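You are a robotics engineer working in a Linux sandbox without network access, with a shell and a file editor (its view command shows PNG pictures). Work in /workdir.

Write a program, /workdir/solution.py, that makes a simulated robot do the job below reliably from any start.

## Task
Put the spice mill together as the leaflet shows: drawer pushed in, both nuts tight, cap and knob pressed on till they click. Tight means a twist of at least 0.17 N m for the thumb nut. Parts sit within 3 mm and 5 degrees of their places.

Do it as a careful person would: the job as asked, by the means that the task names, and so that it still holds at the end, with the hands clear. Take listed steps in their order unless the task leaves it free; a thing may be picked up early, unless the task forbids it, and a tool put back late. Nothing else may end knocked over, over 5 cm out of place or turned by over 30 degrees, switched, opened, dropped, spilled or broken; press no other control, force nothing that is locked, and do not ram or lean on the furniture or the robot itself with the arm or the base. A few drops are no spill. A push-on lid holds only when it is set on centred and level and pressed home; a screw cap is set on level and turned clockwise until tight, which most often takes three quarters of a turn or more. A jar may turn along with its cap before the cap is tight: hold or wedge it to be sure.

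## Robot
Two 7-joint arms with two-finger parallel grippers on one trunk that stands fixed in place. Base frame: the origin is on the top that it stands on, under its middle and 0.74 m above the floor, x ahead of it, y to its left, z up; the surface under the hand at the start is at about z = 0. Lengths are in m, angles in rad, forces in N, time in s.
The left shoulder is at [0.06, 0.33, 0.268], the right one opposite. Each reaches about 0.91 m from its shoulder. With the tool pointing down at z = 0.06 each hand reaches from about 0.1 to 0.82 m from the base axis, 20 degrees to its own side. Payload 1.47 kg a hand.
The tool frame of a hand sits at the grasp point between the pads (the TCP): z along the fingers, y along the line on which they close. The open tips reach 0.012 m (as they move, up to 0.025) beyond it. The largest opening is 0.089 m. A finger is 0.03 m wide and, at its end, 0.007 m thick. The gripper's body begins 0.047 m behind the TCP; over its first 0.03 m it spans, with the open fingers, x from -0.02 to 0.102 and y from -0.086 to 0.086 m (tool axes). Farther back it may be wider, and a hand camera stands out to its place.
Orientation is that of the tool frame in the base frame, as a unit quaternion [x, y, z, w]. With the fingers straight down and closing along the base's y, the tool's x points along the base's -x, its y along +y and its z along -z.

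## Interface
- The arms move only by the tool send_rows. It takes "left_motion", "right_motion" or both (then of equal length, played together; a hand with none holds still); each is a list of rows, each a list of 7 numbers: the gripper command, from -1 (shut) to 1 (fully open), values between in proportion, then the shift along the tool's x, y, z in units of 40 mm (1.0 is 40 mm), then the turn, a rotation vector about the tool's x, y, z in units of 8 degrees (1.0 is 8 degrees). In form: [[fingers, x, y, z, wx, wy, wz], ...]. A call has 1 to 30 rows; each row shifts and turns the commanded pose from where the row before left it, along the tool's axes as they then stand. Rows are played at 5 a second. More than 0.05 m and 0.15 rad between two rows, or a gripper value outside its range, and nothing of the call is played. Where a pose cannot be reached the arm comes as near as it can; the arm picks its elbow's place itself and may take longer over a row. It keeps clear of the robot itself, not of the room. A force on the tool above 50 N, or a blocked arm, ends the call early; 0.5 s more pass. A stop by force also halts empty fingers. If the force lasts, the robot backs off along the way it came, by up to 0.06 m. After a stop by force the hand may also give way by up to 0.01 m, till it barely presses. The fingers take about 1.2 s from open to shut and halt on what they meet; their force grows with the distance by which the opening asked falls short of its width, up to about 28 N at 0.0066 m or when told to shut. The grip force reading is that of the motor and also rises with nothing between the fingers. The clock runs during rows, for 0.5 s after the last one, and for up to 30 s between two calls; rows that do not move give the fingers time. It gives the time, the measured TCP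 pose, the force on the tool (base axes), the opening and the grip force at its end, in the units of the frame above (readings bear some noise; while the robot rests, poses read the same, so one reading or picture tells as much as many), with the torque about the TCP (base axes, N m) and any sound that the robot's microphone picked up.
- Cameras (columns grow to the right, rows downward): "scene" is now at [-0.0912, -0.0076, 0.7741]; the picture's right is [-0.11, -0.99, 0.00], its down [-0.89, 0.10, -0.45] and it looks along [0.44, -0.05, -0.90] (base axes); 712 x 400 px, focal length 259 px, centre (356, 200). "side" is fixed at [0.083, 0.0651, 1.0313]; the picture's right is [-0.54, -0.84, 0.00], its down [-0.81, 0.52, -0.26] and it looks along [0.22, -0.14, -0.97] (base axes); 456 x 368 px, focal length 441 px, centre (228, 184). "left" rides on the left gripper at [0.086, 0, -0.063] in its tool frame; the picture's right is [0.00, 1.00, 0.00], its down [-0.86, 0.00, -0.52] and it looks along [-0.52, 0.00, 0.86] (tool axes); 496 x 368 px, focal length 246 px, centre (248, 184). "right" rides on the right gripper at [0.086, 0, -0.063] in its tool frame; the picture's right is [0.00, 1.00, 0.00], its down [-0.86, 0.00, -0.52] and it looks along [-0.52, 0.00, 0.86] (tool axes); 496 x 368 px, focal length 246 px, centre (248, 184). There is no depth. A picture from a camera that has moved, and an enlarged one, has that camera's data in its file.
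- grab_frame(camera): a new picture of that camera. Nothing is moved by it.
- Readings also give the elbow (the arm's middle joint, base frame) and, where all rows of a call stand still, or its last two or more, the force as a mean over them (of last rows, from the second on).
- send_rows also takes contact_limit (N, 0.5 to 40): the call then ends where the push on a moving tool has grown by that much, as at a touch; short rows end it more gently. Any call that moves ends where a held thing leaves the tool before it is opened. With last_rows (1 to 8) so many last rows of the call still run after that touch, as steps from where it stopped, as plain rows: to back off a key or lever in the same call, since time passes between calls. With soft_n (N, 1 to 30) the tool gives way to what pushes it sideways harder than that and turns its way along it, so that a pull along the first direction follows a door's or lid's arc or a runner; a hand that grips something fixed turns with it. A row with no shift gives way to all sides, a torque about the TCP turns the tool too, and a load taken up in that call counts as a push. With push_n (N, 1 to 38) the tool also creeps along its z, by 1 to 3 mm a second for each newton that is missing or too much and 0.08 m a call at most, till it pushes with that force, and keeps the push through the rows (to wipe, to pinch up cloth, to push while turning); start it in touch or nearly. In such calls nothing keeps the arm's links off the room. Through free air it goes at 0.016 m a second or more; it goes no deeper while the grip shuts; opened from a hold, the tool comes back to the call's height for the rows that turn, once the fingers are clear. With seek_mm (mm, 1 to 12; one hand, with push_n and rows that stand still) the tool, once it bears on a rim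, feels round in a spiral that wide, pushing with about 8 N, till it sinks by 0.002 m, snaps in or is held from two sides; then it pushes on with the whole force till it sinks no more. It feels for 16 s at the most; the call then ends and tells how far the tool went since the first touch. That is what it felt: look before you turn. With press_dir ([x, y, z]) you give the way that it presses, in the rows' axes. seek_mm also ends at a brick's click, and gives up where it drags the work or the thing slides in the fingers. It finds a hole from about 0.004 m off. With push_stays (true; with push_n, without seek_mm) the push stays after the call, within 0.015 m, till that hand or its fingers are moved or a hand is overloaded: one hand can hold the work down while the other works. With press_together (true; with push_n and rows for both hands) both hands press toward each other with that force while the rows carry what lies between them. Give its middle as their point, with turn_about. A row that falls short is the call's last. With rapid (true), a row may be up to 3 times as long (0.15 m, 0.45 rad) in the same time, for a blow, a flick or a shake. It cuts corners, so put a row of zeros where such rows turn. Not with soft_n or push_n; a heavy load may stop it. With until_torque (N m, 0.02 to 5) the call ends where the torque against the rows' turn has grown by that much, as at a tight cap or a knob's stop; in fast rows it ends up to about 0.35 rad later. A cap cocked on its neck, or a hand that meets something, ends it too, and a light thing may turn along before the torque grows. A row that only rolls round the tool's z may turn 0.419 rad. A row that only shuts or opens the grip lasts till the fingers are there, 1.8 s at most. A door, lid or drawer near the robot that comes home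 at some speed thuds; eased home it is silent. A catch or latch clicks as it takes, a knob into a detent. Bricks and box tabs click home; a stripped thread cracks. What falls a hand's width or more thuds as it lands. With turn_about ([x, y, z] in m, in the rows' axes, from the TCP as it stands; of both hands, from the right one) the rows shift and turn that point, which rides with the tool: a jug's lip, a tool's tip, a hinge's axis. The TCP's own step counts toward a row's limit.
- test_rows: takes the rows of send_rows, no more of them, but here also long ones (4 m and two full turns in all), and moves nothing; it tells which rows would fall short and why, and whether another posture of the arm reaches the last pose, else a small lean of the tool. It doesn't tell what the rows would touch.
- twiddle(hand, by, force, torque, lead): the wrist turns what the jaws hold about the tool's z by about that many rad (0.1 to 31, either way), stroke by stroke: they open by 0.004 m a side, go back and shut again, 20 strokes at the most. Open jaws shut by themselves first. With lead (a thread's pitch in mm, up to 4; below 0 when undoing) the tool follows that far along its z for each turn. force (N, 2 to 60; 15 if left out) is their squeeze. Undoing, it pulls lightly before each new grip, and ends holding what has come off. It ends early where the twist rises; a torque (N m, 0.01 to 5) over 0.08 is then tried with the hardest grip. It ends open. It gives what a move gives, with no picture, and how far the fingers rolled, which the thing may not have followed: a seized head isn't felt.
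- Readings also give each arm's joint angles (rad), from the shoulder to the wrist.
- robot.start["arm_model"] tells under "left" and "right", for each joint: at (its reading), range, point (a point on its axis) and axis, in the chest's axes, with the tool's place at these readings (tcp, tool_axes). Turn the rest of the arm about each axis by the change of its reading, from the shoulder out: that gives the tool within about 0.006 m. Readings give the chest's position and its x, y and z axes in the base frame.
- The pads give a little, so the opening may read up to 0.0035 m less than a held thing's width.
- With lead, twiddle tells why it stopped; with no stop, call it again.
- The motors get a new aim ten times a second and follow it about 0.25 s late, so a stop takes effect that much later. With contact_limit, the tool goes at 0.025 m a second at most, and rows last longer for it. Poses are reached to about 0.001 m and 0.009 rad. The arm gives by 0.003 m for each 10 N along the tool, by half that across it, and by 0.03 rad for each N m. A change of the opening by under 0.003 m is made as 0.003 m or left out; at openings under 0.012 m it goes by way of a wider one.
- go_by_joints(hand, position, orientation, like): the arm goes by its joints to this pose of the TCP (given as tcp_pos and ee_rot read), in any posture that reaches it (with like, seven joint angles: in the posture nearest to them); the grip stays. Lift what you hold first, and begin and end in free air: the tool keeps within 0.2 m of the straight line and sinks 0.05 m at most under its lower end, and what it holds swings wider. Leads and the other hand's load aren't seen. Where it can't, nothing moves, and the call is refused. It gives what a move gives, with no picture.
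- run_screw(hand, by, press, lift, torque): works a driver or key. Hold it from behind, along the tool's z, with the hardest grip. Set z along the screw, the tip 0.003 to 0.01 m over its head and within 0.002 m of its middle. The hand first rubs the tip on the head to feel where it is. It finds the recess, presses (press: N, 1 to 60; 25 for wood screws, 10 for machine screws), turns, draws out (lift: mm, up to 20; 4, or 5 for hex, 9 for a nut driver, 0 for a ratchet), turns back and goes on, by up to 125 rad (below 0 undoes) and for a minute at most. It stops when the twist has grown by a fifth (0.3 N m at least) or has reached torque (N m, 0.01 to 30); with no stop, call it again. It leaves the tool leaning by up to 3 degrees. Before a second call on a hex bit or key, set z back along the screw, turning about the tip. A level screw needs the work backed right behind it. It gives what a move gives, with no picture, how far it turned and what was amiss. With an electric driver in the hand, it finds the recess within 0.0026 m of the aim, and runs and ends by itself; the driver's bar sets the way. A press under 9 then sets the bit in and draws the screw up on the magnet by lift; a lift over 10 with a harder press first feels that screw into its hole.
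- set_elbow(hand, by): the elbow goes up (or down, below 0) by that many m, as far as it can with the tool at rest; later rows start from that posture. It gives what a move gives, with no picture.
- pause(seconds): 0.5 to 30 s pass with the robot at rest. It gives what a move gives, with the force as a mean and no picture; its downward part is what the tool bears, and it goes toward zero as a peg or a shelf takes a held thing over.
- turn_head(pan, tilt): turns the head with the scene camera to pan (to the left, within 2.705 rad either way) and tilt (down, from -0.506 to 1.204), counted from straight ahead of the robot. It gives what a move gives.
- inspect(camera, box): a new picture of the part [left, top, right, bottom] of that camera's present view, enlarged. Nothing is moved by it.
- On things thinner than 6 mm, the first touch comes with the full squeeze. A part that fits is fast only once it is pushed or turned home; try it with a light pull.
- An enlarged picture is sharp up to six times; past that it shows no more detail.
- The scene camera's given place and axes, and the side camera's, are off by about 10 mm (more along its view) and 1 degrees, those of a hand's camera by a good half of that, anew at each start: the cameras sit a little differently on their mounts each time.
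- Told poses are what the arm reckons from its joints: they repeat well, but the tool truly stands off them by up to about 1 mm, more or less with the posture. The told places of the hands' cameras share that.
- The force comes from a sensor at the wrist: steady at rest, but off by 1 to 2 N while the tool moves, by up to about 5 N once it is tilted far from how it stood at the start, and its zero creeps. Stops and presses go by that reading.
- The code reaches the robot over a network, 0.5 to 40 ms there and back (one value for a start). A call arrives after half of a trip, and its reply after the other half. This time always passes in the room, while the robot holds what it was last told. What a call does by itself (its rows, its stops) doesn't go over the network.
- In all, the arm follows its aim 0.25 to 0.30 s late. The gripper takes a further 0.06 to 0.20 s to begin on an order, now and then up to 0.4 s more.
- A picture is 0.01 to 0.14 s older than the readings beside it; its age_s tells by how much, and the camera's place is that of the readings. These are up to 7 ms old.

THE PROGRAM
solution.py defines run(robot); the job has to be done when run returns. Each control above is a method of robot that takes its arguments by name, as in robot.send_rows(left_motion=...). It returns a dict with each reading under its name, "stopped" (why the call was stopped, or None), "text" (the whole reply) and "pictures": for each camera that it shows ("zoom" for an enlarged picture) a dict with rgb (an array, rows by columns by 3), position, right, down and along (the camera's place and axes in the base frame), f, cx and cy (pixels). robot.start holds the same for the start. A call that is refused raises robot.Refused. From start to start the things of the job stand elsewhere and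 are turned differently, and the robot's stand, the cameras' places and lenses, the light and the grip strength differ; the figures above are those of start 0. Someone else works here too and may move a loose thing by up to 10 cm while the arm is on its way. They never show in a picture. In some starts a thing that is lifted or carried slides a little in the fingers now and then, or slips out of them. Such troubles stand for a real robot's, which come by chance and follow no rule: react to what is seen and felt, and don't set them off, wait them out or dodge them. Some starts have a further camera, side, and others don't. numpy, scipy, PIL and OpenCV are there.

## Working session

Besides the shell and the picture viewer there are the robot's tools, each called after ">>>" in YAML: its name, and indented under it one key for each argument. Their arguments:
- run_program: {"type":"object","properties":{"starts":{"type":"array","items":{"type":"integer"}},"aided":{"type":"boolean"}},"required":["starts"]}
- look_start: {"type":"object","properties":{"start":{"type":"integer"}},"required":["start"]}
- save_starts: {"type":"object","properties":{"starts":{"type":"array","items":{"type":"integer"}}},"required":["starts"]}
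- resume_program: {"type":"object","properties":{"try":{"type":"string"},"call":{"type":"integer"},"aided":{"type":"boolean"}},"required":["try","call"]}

Start 0 reads:
time: 0.0
left_tcp_pos: [0.3838, 0.0782, 0.3119]
left_ee_rot: [0.0, 1.0, 0.0, -0.001]
left_force: [0.0, 0.0, 0.0]
left_moment: [0.0, 0.0, 0.0]
left_opening: 0.0887
left_grip_force: 0.0
left_joint angles: [0.651, -0.234, 0.009, 2.044, 0.002, 1.332, -2.482]
left_elbow: [0.0458, 0.34, 0.5649]
right_tcp_pos: [0.4337, -0.3297, 0.3124]
right_ee_rot: [0.0, 1.0, 0.0, -0.001]
right_force: [0.0, 0.0, 0.0]
right_moment: [0.0, 0.0, 0.0]
right_opening: 0.0887
right_grip_force: 0.0
right_joint angles: [-0.81, -0.471, 0.651, 2.145, 0.284, 1.389, 2.875]
right_elbow: [0.017, -0.2389, 0.5481]
chest position: [0.0, 0.0003, 0.2681]
chest axes: [[1.0, 0.0, 0.0], [0.0, 1.0, 0.0], [0.0, 0.0, 1.0]]
head pan, tilt: [-0.11, 1.108]
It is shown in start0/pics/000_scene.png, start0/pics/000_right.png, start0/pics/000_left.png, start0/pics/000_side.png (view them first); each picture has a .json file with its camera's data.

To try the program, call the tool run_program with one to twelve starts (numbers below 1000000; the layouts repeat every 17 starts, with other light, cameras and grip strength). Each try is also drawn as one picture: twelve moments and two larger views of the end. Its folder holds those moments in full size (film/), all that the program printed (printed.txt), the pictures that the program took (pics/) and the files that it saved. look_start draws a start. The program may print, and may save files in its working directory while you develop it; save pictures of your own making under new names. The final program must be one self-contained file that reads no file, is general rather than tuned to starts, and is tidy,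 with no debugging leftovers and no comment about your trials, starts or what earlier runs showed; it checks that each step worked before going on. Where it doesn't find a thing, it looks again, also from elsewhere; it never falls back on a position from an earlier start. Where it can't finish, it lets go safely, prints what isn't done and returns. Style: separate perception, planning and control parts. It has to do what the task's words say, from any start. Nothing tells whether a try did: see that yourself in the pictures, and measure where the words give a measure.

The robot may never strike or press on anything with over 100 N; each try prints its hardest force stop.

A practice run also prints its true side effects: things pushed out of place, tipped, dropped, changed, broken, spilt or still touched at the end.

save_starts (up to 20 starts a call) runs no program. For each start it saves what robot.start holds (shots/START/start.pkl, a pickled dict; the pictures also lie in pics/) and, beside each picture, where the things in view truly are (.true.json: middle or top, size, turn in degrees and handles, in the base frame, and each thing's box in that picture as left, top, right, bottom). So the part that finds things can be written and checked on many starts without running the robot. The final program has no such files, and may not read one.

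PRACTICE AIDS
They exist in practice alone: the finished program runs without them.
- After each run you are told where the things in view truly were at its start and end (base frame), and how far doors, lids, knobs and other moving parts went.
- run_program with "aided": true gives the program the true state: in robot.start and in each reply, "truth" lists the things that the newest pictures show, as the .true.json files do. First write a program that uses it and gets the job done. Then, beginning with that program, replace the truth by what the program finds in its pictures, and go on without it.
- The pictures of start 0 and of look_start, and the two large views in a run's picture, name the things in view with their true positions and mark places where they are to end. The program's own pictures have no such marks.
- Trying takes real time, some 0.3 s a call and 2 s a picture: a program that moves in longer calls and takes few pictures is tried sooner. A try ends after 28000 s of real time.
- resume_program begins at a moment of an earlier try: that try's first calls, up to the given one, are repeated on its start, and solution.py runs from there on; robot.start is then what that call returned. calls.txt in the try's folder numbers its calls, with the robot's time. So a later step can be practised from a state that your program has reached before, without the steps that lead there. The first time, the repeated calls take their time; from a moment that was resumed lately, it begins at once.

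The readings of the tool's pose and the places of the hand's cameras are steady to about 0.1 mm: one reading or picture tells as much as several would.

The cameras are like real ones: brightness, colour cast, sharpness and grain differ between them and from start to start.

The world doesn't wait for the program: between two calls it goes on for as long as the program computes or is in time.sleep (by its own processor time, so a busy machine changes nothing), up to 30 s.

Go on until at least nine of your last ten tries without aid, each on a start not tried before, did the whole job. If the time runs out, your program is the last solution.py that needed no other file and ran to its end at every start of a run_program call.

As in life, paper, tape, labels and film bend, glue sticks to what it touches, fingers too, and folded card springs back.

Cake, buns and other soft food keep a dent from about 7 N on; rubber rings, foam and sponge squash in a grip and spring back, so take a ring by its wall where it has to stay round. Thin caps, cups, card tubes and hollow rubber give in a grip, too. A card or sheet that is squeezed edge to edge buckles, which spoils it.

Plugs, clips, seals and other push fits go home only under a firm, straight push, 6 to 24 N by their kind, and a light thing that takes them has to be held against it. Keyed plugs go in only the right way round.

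```bash
cd /workdir; ls -laR . | head -60; nproc; free -g; python3 -V
```

```text
.:
total 16
drwxr-xr-x  4 agent agent 4096 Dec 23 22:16 .
drwxr-xr-x 22 root  root  4096 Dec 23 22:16 ..
drwxr-xr-x  2 agent agent 4096 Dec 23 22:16 pics
drwxr-xr-x  3 agent agent 4096 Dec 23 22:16 start0

./pics:
total 8
drwxr-xr-x 2 agent agent 4096 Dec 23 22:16 .
drwxr-xr-x 4 agent agent 4096 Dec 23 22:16 ..

./start0:
total 12
drwxr-xr-x 3 agent agent 4096 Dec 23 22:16 .
drwxr-xr-x 4 agent agent 4096 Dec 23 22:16 ..
drwxr-xr-x 2 agent agent 4096 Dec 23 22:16 pics

./start0/pics:
total 1140
drwxr-xr-x 2 agent agent   4096 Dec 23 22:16 .
drwxr-xr-x 3 agent agent   4096 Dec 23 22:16 ..
-rw-r--r-- 1 agent agent    197 Jan  1  1970 000_left.json
-rw-r--r-- 1 agent agent 245056 Jan  1  1970 000_left.png
-rw-r--r-- 1 agent agent    194 Jan  1  1970 000_right.json
-rw-r--r-- 1 agent agent 206094 Jan  1  1970 000_right.png
-rw-r--r-- 1 agent agent    199 Jan  1  1970 000_scene.json
-rw-r--r-- 1 agent agent 391762 Jan  1  1970 000_scene.png
-rw-r--r-- 1 agent agent    197 Jan  1  1970 000_side.json
-rw-r--r-- 1 agent agent 290950 Jan  1  1970 000_side.png
2
               total        used        free      shared  buff/cache   available
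Mem:               3           0           3           0           0           3
Swap:              0           0           0
Python 3.13.15
```

View /workdir/start0/pics/000_scene.png

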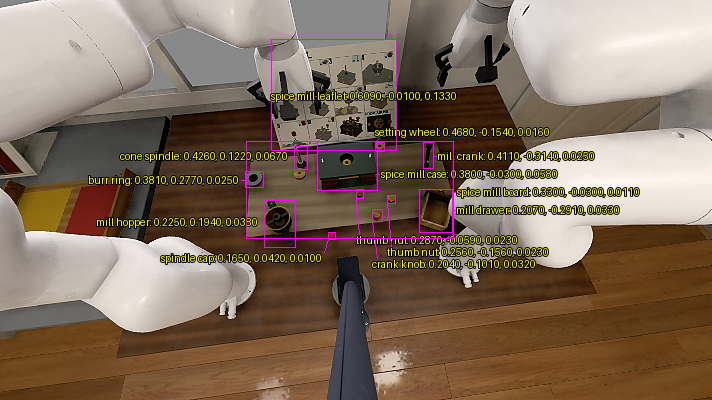

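View /workdir/start0/pics/000_right.png

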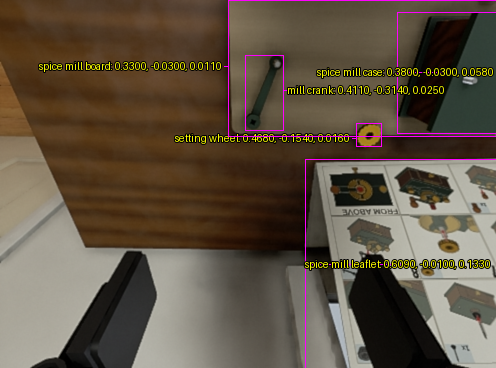

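View /workdir/start0/pics/000_left.png

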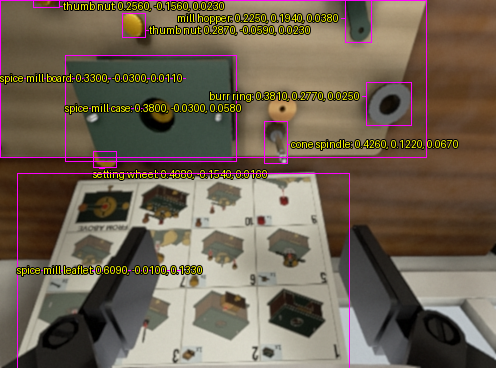

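View /workdir/start0/pics/000_side.png

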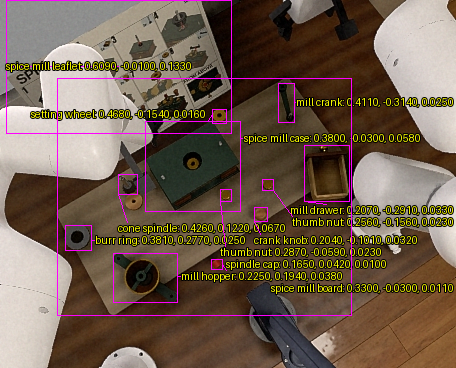

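>>> save_starts:
  starts: [0,1,2,3,4,5,6,7,8,9,10,11,12,13,14,15,16]

```text
shots/0: start.pkl, pics/000_scene.true.json, pics/000_right.true.json, pics/000_left.true.json, pics/000_side.true.json
shots/1: start.pkl, pics/000_scene.true.json, pics/000_right.true.json, pics/000_left.true.json, pics/000_side.true.json
shots/2: start.pkl, pics/000_scene.true.json, pics/000_right.true.json, pics/000_left.true.json, pics/000_side.true.json
shots/3: start.pkl, pics/000_scene.true.json, pics/000_right.true.json, pics/000_left.true.json, pics/000_side.true.json
shots/4: start.pkl, pics/000_scene.true.json, pics/000_right.true.json, pics/000_left.true.json, pics/000_side.true.json
shots/5: start.pkl, pics/000_scene.true.json, pics/000_right.true.json, pics/000_left.true.json, pics/000_side.true.json
shots/6: start.pkl, pics/000_scene.true.json, pics/000_right.true.json, pics/000_left.true.json, pics/000_side.true.json
shots/7: start.pkl, pics/000_scene.true.json, pics/000_right.true.json, pics/000_left.true.json, pics/000_side.true.json
shots/8: start.pkl, pics/000_scene.true.json, pics/000_right.true.json, pics/000_left.true.json, pics/000_side.true.json
shots/9: start.pkl, pics/000_scene.true.json, pics/000_right.true.json, pics/000_left.true.json, pics/000_side.true.json
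shots/10: start.pkl, pics/000_scene.true.json, pics/000_right.true.json, pics/000_left.true.json, pics/000_side.true.json
shots/11: start.pkl, pics/000_scene.true.json, pics/000_right.true.json, pics/000_left.true.json, pics/000_side.true.json
shots/12: start.pkl, pics/000_scene.true.json, pics/000_right.true.json, pics/000_left.true.json, pics/000_side.true.json
shots/13: start.pkl, pics/000_scene.true.json, pics/000_right.true.json, pics/000_left.true.json, pics/000_side.true.json
shots/14: start.pkl, pics/000_scene.true.json, pics/000_right.true.json, pics/000_left.true.json, pics/000_side.true.json
shots/15: start.pkl, pics/000_scene.true.json, pics/000_right.true.json, pics/000_left.true.json, pics/000_side.true.json
shots/16: start.pkl, pics/000_scene.true.json, pics/000_right.true.json, pics/000_left.true.json, pics/000_side.true.json
```

```bash
cd /workdir; cat start0/pics/*.json; ls -R shots | head -40; pip list 2>/dev/null
```

```text
{"position": [0.2978, 0.0782, 0.3747], "right": [-0.0003, 1.0, -0.0011], "down": [0.8563, 0.0008, 0.5166], "along": [0.5166, -0.0007, -0.8563], "f": 245.9, "cx": 248.0, "cy": 184.0, "age_s": 0.042}{"position": [0.348, -0.3294, 0.3763], "right": [-0.0, 1.0, -0.0011], "down": [0.8563, 0.0006, 0.5165], "along": [0.5165, -0.0009, -0.8563], "f": 245.9, "cx": 248.0, "cy": 184.0, "age_s": 0.032}{"position": [-0.0912, -0.0076, 0.7741], "right": [-0.1089, -0.994, 0.0], "down": [-0.8899, 0.0975, -0.4457], "along": [0.443, -0.0485, -0.8952], "f": 259.4, "cx": 356.0, "cy": 200.0, "age_s": 0.031}{"position": [0.083, 0.0651, 1.0313], "right": [-0.539, -0.8423, 0.0], "down": [-0.8143, 0.5211, -0.2556], "along": [0.2153, -0.1378, -0.9668], "f": 441.4, "cx": 228.0, "cy": 184.0, "age_s": 0.049}shots:
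0
1
10
11
12
13
14
15
16
2
3
4
5
6
7
8
9

shots/0:
pics
start.pkl

shots/0/pics:
000_left.json
000_left.png
000_left.true.json
000_right.json
000_right.png
000_right.true.json
000_scene.json
000_scene.png
000_scene.true.json
000_side.json
000_side.png
000_side.true.json

shots/1:
pics
start.pkl
```

```bash
cd /workdir; python3 -c "
import json
d=json.load(open('shots/0/pics/000_scene.true.json'))
print(json.dumps(d,indent=0)[:100])
for t in (d if isinstance(d,list) else d.get('things',d)): print(t)
"; python3 -c "
import pickle
s=pickle.load(open('shots/0/start.pkl','rb'))
for k,v in s.items():
    if k=='pictures':
        for c,p in v.items(): print(c,{a:(b.shape if a=='rgb' else b) for a,b in p.items()})
    else: print(k,':',v)
"; python3 -c "import numpy,scipy,cv2,PIL;print(numpy.__version__,scipy.__version__,cv2.__version__,PIL.__version__)"; python3 -c "import matplotlib; print(matplotlib.__version__)"; which gcc g++ cc
```

```text
{
"time_s": 0.0,
"things": [
{
"name": "spice mill case",
"centre": [
0.38,
-0.03,
0.058
],
"size": 
{'name': 'spice mill case', 'centre': [0.38, -0.03, 0.058], 'size': [0.18, 0.12, 0.091], 'yaw': -90.0, 'tilt': 0, 'foot_top_z': [0.012, 0.103], 'box': [317, 141, 377, 190]}
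{'name': 'mill drawer', 'centre': [0.207, -0.291, 0.033], 'size': [0.094, 0.126, 0.042], 'yaw': 63.0, 'tilt': 0, 'foot_top_z': [0.012, 0.054], 'handles': [[0.259, -0.318, 0.033]], 'box': [419, 189, 452, 232]}
{'name': 'cone spindle', 'centre': [0.426, 0.122, 0.067], 'size': [0.034, 0.034, 0.109], 'yaw': 7.0, 'tilt': 0, 'foot_top_z': [0.012, 0.121], 'box': [294, 146, 307, 169]}
{'name': 'burr ring', 'centre': [0.381, 0.277, 0.025], 'size': [0.056, 0.056, 0.025], 'yaw': 158.0, 'tilt': 0, 'foot_top_z': [0.012, 0.037], 'box': [245, 171, 263, 187]}
{'name': 'mill hopper', 'centre': [0.225, 0.194, 0.038], 'size': [0.173, 0.074, 0.052], 'yaw': -156.0, 'tilt': 0, 'foot_top_z': [0.012, 0.064], 'box': [264, 200, 295, 247]}
{'name': 'setting wheel', 'centre': [0.468, -0.154, 0.016], 'size': [0.034, 0.034, 0.008], 'yaw': 110.0, 'tilt': 0, 'foot_top_z': [0.012, 0.02], 'box': [375, 142, 384, 151]}
{'name': 'mill crank', 'centre': [0.411, -0.314, 0.025], 'size': [0.102, 0.022, 0.026], 'yaw': 159.0, 'tilt': 0, 'foot_top_z': [0.012, 0.038], 'box': [423, 142, 433, 168]}
{'name': 'thumb nut', 'centre': [0.287, -0.059, 0.023], 'size': [0.024, 0.024, 0.022], 'yaw': -139.0, 'tilt': 0, 'foot_top_z': [0.012, 0.034], 'box': [356, 189, 363, 198]}
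{'name': 'thumb nut', 'centre': [0.256, -0.156, 0.023], 'size': [0.024, 0.024, 0.022], 'yaw': -143.0, 'tilt': 0, 'foot_top_z': [0.012, 0.034], 'box': [387, 195, 395, 203]}
{'name': 'spindle cap', 'centre': [0.165, 0.042, 0.01], 'size': [0.02, 0.02, 0.016], 'yaw': 95.0, 'tilt': 90, 'foot_top_z': [-0.002, 0.021], 'box': [328, 232, 335, 239]}
{'name': 'crank knob', 'centre': [0.204, -0.101, 0.032], 'size': [0.03, 0.03, 0.04], 'yaw': -69.0, 'tilt': 0, 'foot_top_z': [0.012, 0.052], 'box': [372, 209, 382, 221]}
{'name': 'spice mill leaflet', 'centre': [0.609, -0.01, 0.133], 'size': [0.42, 0.193, 0.265], 'yaw': -88.0, 'tilt': 0, 'foot_top_z': [0.0, 0.265], 'box': [271, 39, 396, 150]}
{'name': 'spice mill board', 'centre': [0.33, -0.03, 0.011], 'size': [0.66, 0.28, 0.022], 'yaw': -90.0, 'tilt': 0, 'foot_top_z': [0.0, 0.022], 'box': [246, 141, 453, 238]}
stopped : None
text : time: 0.0
left_tcp_pos: [0.3838, 0.0782, 0.3119]
left_ee_rot: [0.0, 1.0, 0.0, -0.001]
left_force: [0.0, 0.0, 0.0]
left_moment: [0.0, 0.0, 0.0]
left_opening: 0.0887
left_grip_force: 0.0
left_joint angles: [0.651, -0.234, 0.009, 2.044, 0.002, 1.332, -2.482]
left_elbow: [0.0458, 0.34, 0.5649]
right_tcp_pos: [0.4337, -0.3297, 0.3124]
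right_ee_rot: [0.0, 1.0, 0.0, -0.001]
right_force: [0.0, 0.0, 0.0]
right_moment: [0.0, 0.0, 0.0]
right_opening: 0.0887
right_grip_force: 0.0
right_joint angles: [-0.81, -0.471, 0.651, 2.145, 0.284, 1.389, 2.875]
right_elbow: [0.017, -0.2389, 0.5481]
chest position: [0.0, 0.0003, 0.2681]
chest axes: [[1.0, 0.0, 0.0], [0.0, 1.0, 0.0], [0.0, 0.0, 1.0]]
head pan, tilt: [-0.11, 1.108]
time : 0.0
left_tcp_pos : [0.3838, 0.0782, 0.3119]
left_ee_rot : [0.0, 1.0, 0.0, -0.001]
left_force : [0.0, 0.0, 0.0]
left_moment : [0.0, 0.0, 0.0]
left_opening : 0.0887
left_grip_force : 0.0
left_joint angles : [0.651, -0.234, 0.009, 2.044, 0.002, 1.332, -2.482]
left_elbow : [0.0458, 0.34, 0.5649]
right_tcp_pos : [0.4337, -0.3297, 0.3124]
right_ee_rot : [0.0, 1.0, 0.0, -0.001]
right_force : [0.0, 0.0, 0.0]
right_moment : [0.0, 0.0, 0.0]
right_opening : 0.0887
right_grip_force : 0.0
right_joint angles : [-0.81, -0.471, 0.651, 2.145, 0.284, 1.389, 2.875]
right_elbow : [0.017, -0.2389, 0.5481]
chest position : [0.0, 0.0003, 0.2681]
chest axes : [[1.0, 0.0, 0.0], [0.0, 1.0, 0.0], [0.0, 0.0, 1.0]]
head pan, tilt : [-0.11, 1.108]
scene {'position': array([-0.0912, -0.0076,  0.7741]), 'right': array([-0.1089, -0.994 ,  0.    ]), 'down': array([-0.8899,  0.0975, -0.4457]), 'along': array([ 0.443 , -0.0485, -0.8952]), 'f': 259.4, 'cx': 356.0, 'cy': 200.0, 'age_s': 0.031, 'rgb': (400, 712, 3)}
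right {'position': array([ 0.348 , -0.3294,  0.3763]), 'right': array([-0.    ,  1.    , -0.0011]), 'down': array([8.563e-01, 6.000e-04, 5.165e-01]), 'along': array([ 0.5165, -0.0009, -0.8563]), 'f': 245.9, 'cx': 248.0, 'cy': 184.0, 'age_s': 0.032, 'rgb': (368, 496, 3)}
left {'position': array([0.2978, 0.0782, 0.3747]), 'right': array([-3.0e-04,  1.0e+00, -1.1e-03]), 'down': array([8.563e-01, 8.000e-04, 5.166e-01]), 'along': array([ 5.166e-01, -7.000e-04, -8.563e-01]), 'f': 245.9, 'cx': 248.0, 'cy': 184.0, 'age_s': 0.042, 'rgb': (368, 496, 3)}
side {'position': array([0.083 , 0.0651, 1.0313]), 'right': array([-0.539 , -0.8423,  0.    ]), 'down': array([-0.8143,  0.5211, -0.2556]), 'along': array([ 0.2153, -0.1378, -0.9668]), 'f': 441.4, 'cx': 228.0, 'cy': 184.0, 'age_s': 0.049, 'rgb': (368, 456, 3)}
arm_model : {'left': {'at': [0.65153, -0.23335, 0.0082, 2.04448, 0.00209, 1.33169, -2.48186], 'range': [[-3.05433, 3.05433], [-2.02458, 2.05949], [-3.05433, 3.05433], [-0.05236, 3.15905], [-3.05433, 3.05433], [-1.65806, 3.10669], [-3.05433, 3.05433]], 'point': [[0.06, 0.33, 0.0], [0.06, 0.33, 0.0], [0.0061, 0.3711, 0.2851], [0.0465, 0.3398, 0.2972], [0.324, 0.1246, 0.291], [0.324, 0.1246, 0.291], [0.3839, 0.0782, 0.1939]], 'axis': [[0.0, 0.0, -1.0], [0.6064, 0.7952, 0.0], [0.1839, -0.1402, -0.9729], [0.6127, 0.7903, 0.0019], [-0.7678, 0.5948, 0.2381], [0.6123, 0.7906, -0.0002], [0.0011, -0.0006, 1.0]], 'slides': [False, False, False, False, False, False, False], 'tcp': [0.3838, 0.0783, 0.0441], 'tool_axes': [[-1.0, -0.0006, 0.0011], [-0.0006, 1.0, 0.0006], [-0.0011, 0.0006, -1.0]]}, 'right': {'at': [-0.81053, -0.47141, 0.65153, 2.14536, 0.28397, 1.38998, 2.87473], 'range': [[-3.05433, 3.05433], [-2.02458, 2.05949], [-3.05433, 3.05433], [-0.05236, 3.15905], [-3.05433, 3.05433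], [-1.65806, 3.10669], [-3.05433, 3.05433]], 'point': [[0.06, -0.33, 0.0], [0.06, -0.33, 0.0], [-0.0317, -0.2336, 0.2611], [0.017, -0.2386, 0.28], [0.3607, -0.3099, 0.2912], [0.3607, -0.3099, 0.2912], [0.4339, -0.3299, 0.1941]], 'axis': [[0.0, 0.0, 1.0], [0.7247, 0.6891, 0.0], [-0.3129, 0.3291, 0.8909], [0.2039, 0.9394, -0.2754], [0.9488, -0.259, -0.181], [0.2634, 0.9647, 0.0001], [-0.0011, 0.0004, -1.0]], 'slides': [False, False, False, False, False, False, False], 'tcp': [0.4337, -0.3298, 0.0443], 'tool_axes': [[-1.0, -0.0003, 0.0011], [-0.0003, 1.0, 0.0004], [-0.0011, 0.0004, -1.0]]}}
2.3.5 1.16.1 4.12.0 12.3.0Traceback (most recent call last):
  File "<string>", line 1, in <module>
    import matplotlib; print(matplotlib.__version__)
    ^^^^^^^^^^^^^^^^^
ModuleNotFoundError: No module named 'matplotlib'
which: no gcc in (/usr/local/sbin:/usr/local/bin:/usr/sbin:/usr/bin:/sbin:/bin)
which: no g++ in (/usr/local/sbin:/usr/local/bin:/usr/sbin:/usr/bin:/sbin:/bin)
which: no cc in (/usr/local/sbin:/usr/local/bin:/usr/sbin:/usr/bin:/sbin:/bin)
```

```bash
cd /workdir; cat > solution.py <<'EOF'
import numpy as np
def run(robot):
    r = robot.send_rows(left_motion=[[1,0,1,0,0,0,0]]*6)
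    print(r['text'])
    print({k:v for k,v in r.items() if k not in('text','pictures')})
    r = robot.turn_head(pan=0.0, tilt=0.75)
    print(r['text'])
    p = r['pictures']['scene']
    def proj(P):
        d=np.array(P)-p['position']
        return p['cx']+p['f']*d@p['right']/(d@p['along']), p['cy']+p['f']*d@p['down']/(d@p['along'])
    u0,v0=proj([0.70,0.22,0.27]); u1,v1=proj([0.5,-0.23,0.0])
    print(u0,v0,u1,v1)
    r=robot.inspect(camera='scene', box=[int(u0),int(v0),int(u1),int(v1)])
    print(r['text'])
    print({k:(v.shape if k=='rgb' else v) for k,v in r['pictures']['zoom'].items()})
EOF
```

```text
(no output)
```

>>> run_program:
  starts: [0]

```text
start 0: the program crashed; ended at 4 s after 2 calls; force stops 0; side effects: none; picture: runs/002_start0/film.png
truly, at the start (base frame, m): spice mill case middle [0.38, -0.03, 0.058], turned -90.0 degrees; mill drawer middle [0.207, -0.291, 0.033], turned 63.0 degrees; cone spindle middle [0.426, 0.122, 0.067], turned 7.0 degrees; burr ring middle [0.381, 0.277, 0.025], turned 158.0 degrees; mill hopper middle [0.225, 0.194, 0.038], turned -156.0 degrees; setting wheel middle [0.468, -0.154, 0.016], turned 110.0 degrees; mill crank middle [0.411, -0.314, 0.025], turned 159.0 degrees; thumb nut middle [0.287, -0.059, 0.023], turned -139.0 degrees; thumb nut middle [0.256, -0.156, 0.023], turned -143.0 degrees; spindle cap middle [0.165, 0.042, 0.01], turned 95.0 degrees; crank knob middle [0.204, -0.101, 0.032], turned -69.0 degrees; spice mill leaflet middle [0.609, -0.01, 0.133], turned -88.0 degrees; spice mill board middle [0.33, -0.03, 0.011], turned -90.0 degrees
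truly, at the end (base frame, m): spice mill case middle [0.38, -0.03, 0.058], turned -90.0 degrees; mill drawer middle [0.207, -0.291, 0.033], turned 63.0 degrees; cone spindle middle [0.426, 0.122, 0.067], turned 7.0 degrees; burr ring middle [0.381, 0.277, 0.025], turned 158.0 degrees; mill hopper middle [0.225, 0.194, 0.038], turned -156.0 degrees; setting wheel middle [0.468, -0.154, 0.016], turned 110.0 degrees; mill crank middle [0.411, -0.314, 0.025], turned 159.0 degrees; thumb nut middle [0.287, -0.059, 0.023], turned -139.0 degrees; thumb nut middle [0.256, -0.156, 0.023], turned -143.0 degrees; spindle cap middle [0.165, 0.042, 0.01], turned 95.0 degrees; crank knob middle [0.204, -0.101, 0.032], turned -69.0 degrees; spice mill leaflet middle [0.609, -0.01, 0.133], turned -88.0 degrees; spice mill board middle [0.33, -0.03, 0.011], turned -90.0 degrees
173, 1.4, -2.923]
left_elbow: [-0.035, 0.396, 0.542]
right_tcp_pos: [0.4337, -0.3298, 0.3124]
right_ee_rot: [0.0, 1.0, 0.0, -0.001]
right_force: [-0.1, 0.1, 0.1]
right_moment: [-0.01, -0.01, 0.0]
right_opening: 0.0887
right_grip_force: 0.1
right_joint angles: [-0.81, -0.471, 0.651, 2.145, 0.284, 1.389, 2.875]
right_elbow: [0.017, -0.2389, 0.5481]
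left joints allow a turn about the tool's z of: [1.396, -6.283]
chest position: [0.0, 0.0003, 0.2681]
chest axes: [[1.0, 0.0, 0.0], [0.0, 1.0, 0.0], [0.0, 0.0, 1.0]]
head pan, tilt: [-0.11, 1.108]
{'stopped': None, 'time': 2.6, 'left_tcp_pos': [0.3837, 0.3173, 0.3122], 'left_ee_rot': [0.0, 1.0, 0.0, -0.001], 'left_force': [0.0, 0.0, -0.2], 'left_moment': [0.01, 0.01, 0.0], 'left_opening': 0.0887, 'left_grip_force': 0.0, 'left_joint angles': [0.463, -0.564, -0.323, 2.286, -0.173, 1.4, -2.923], 'left_elbow': [-0.035, 0.396, 0.542], 'right_tcp_pos': [0.4337, -0.3298, 0.3124], 'right_ee_rot': [0.0, 1.0, 0.0, -0.001], 'right_force': [-0.1, 0.1, 0.1], 'right_moment': [-0.01, -0.01, 0.0], 'right_opening': 0.0887, 'right_grip_force': 0.1, 'right_joint angles': [-0.81, -0.471, 0.651, 2.145, 0.284, 1.389, 2.875], 'right_elbow': [0.017, -0.2389, 0.5481], "left joints allow a turn about the tool's z of": [1.396, -6.283], 'chest position': [0.0, 0.0003, 0.2681], 'chest axes': [[1.0, 0.0, 0.0], [0.0, 1.0, 0.0], [0.0, 0.0, 1.0]], 'head pan, tilt': [-0.11, 1.108]}
time: 3.9
left_tcp_pos: [0.3837, 0.3174, 0.3122]
left_ee_rot: [0.0, 1.0, 0.0, -0.001]
left_force: [0.1, 0.1, 0.2]
left_moment: [0.0, 0.03, 0.0]
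left_opening: 0.0887
left_grip_force: 0.0
left_joint angles: [0.463, -0.565, -0.323, 2.286, -0.173, 1.4, -2.923]
left_elbow: [-0.035, 0.396, 0.542]
right_tcp_pos: [0.4337, -0.3298, 0.3124]
right_ee_rot: [0.0, 1.0, 0.0, -0.001]
right_force: [0.0, -0.1, 0.2]
right_moment: [0.02, -0.01, 0.0]
right_opening: 0.0887
right_grip_force: 0.0
right_joint angles: [-0.81, -0.471, 0.651, 2.145, 0.284, 1.389, 2.875]
right_elbow: [0.017, -0.2389, 0.5481]
chest position: [0.0, 0.0003, 0.2681]
chest axes: [[1.0, 0.0, 0.0], [0.0, 1.0, 0.0], [0.0, 0.0, 1.0]]
head pan, tilt: [0.0, 0.75]
Traceback (most recent call last):
  File "solution.py", line 8, in run
    p = r['pictures']['scene']
        ~~~~~~~~~~~~~^^^^^^^^^
KeyError: 'scene'
```

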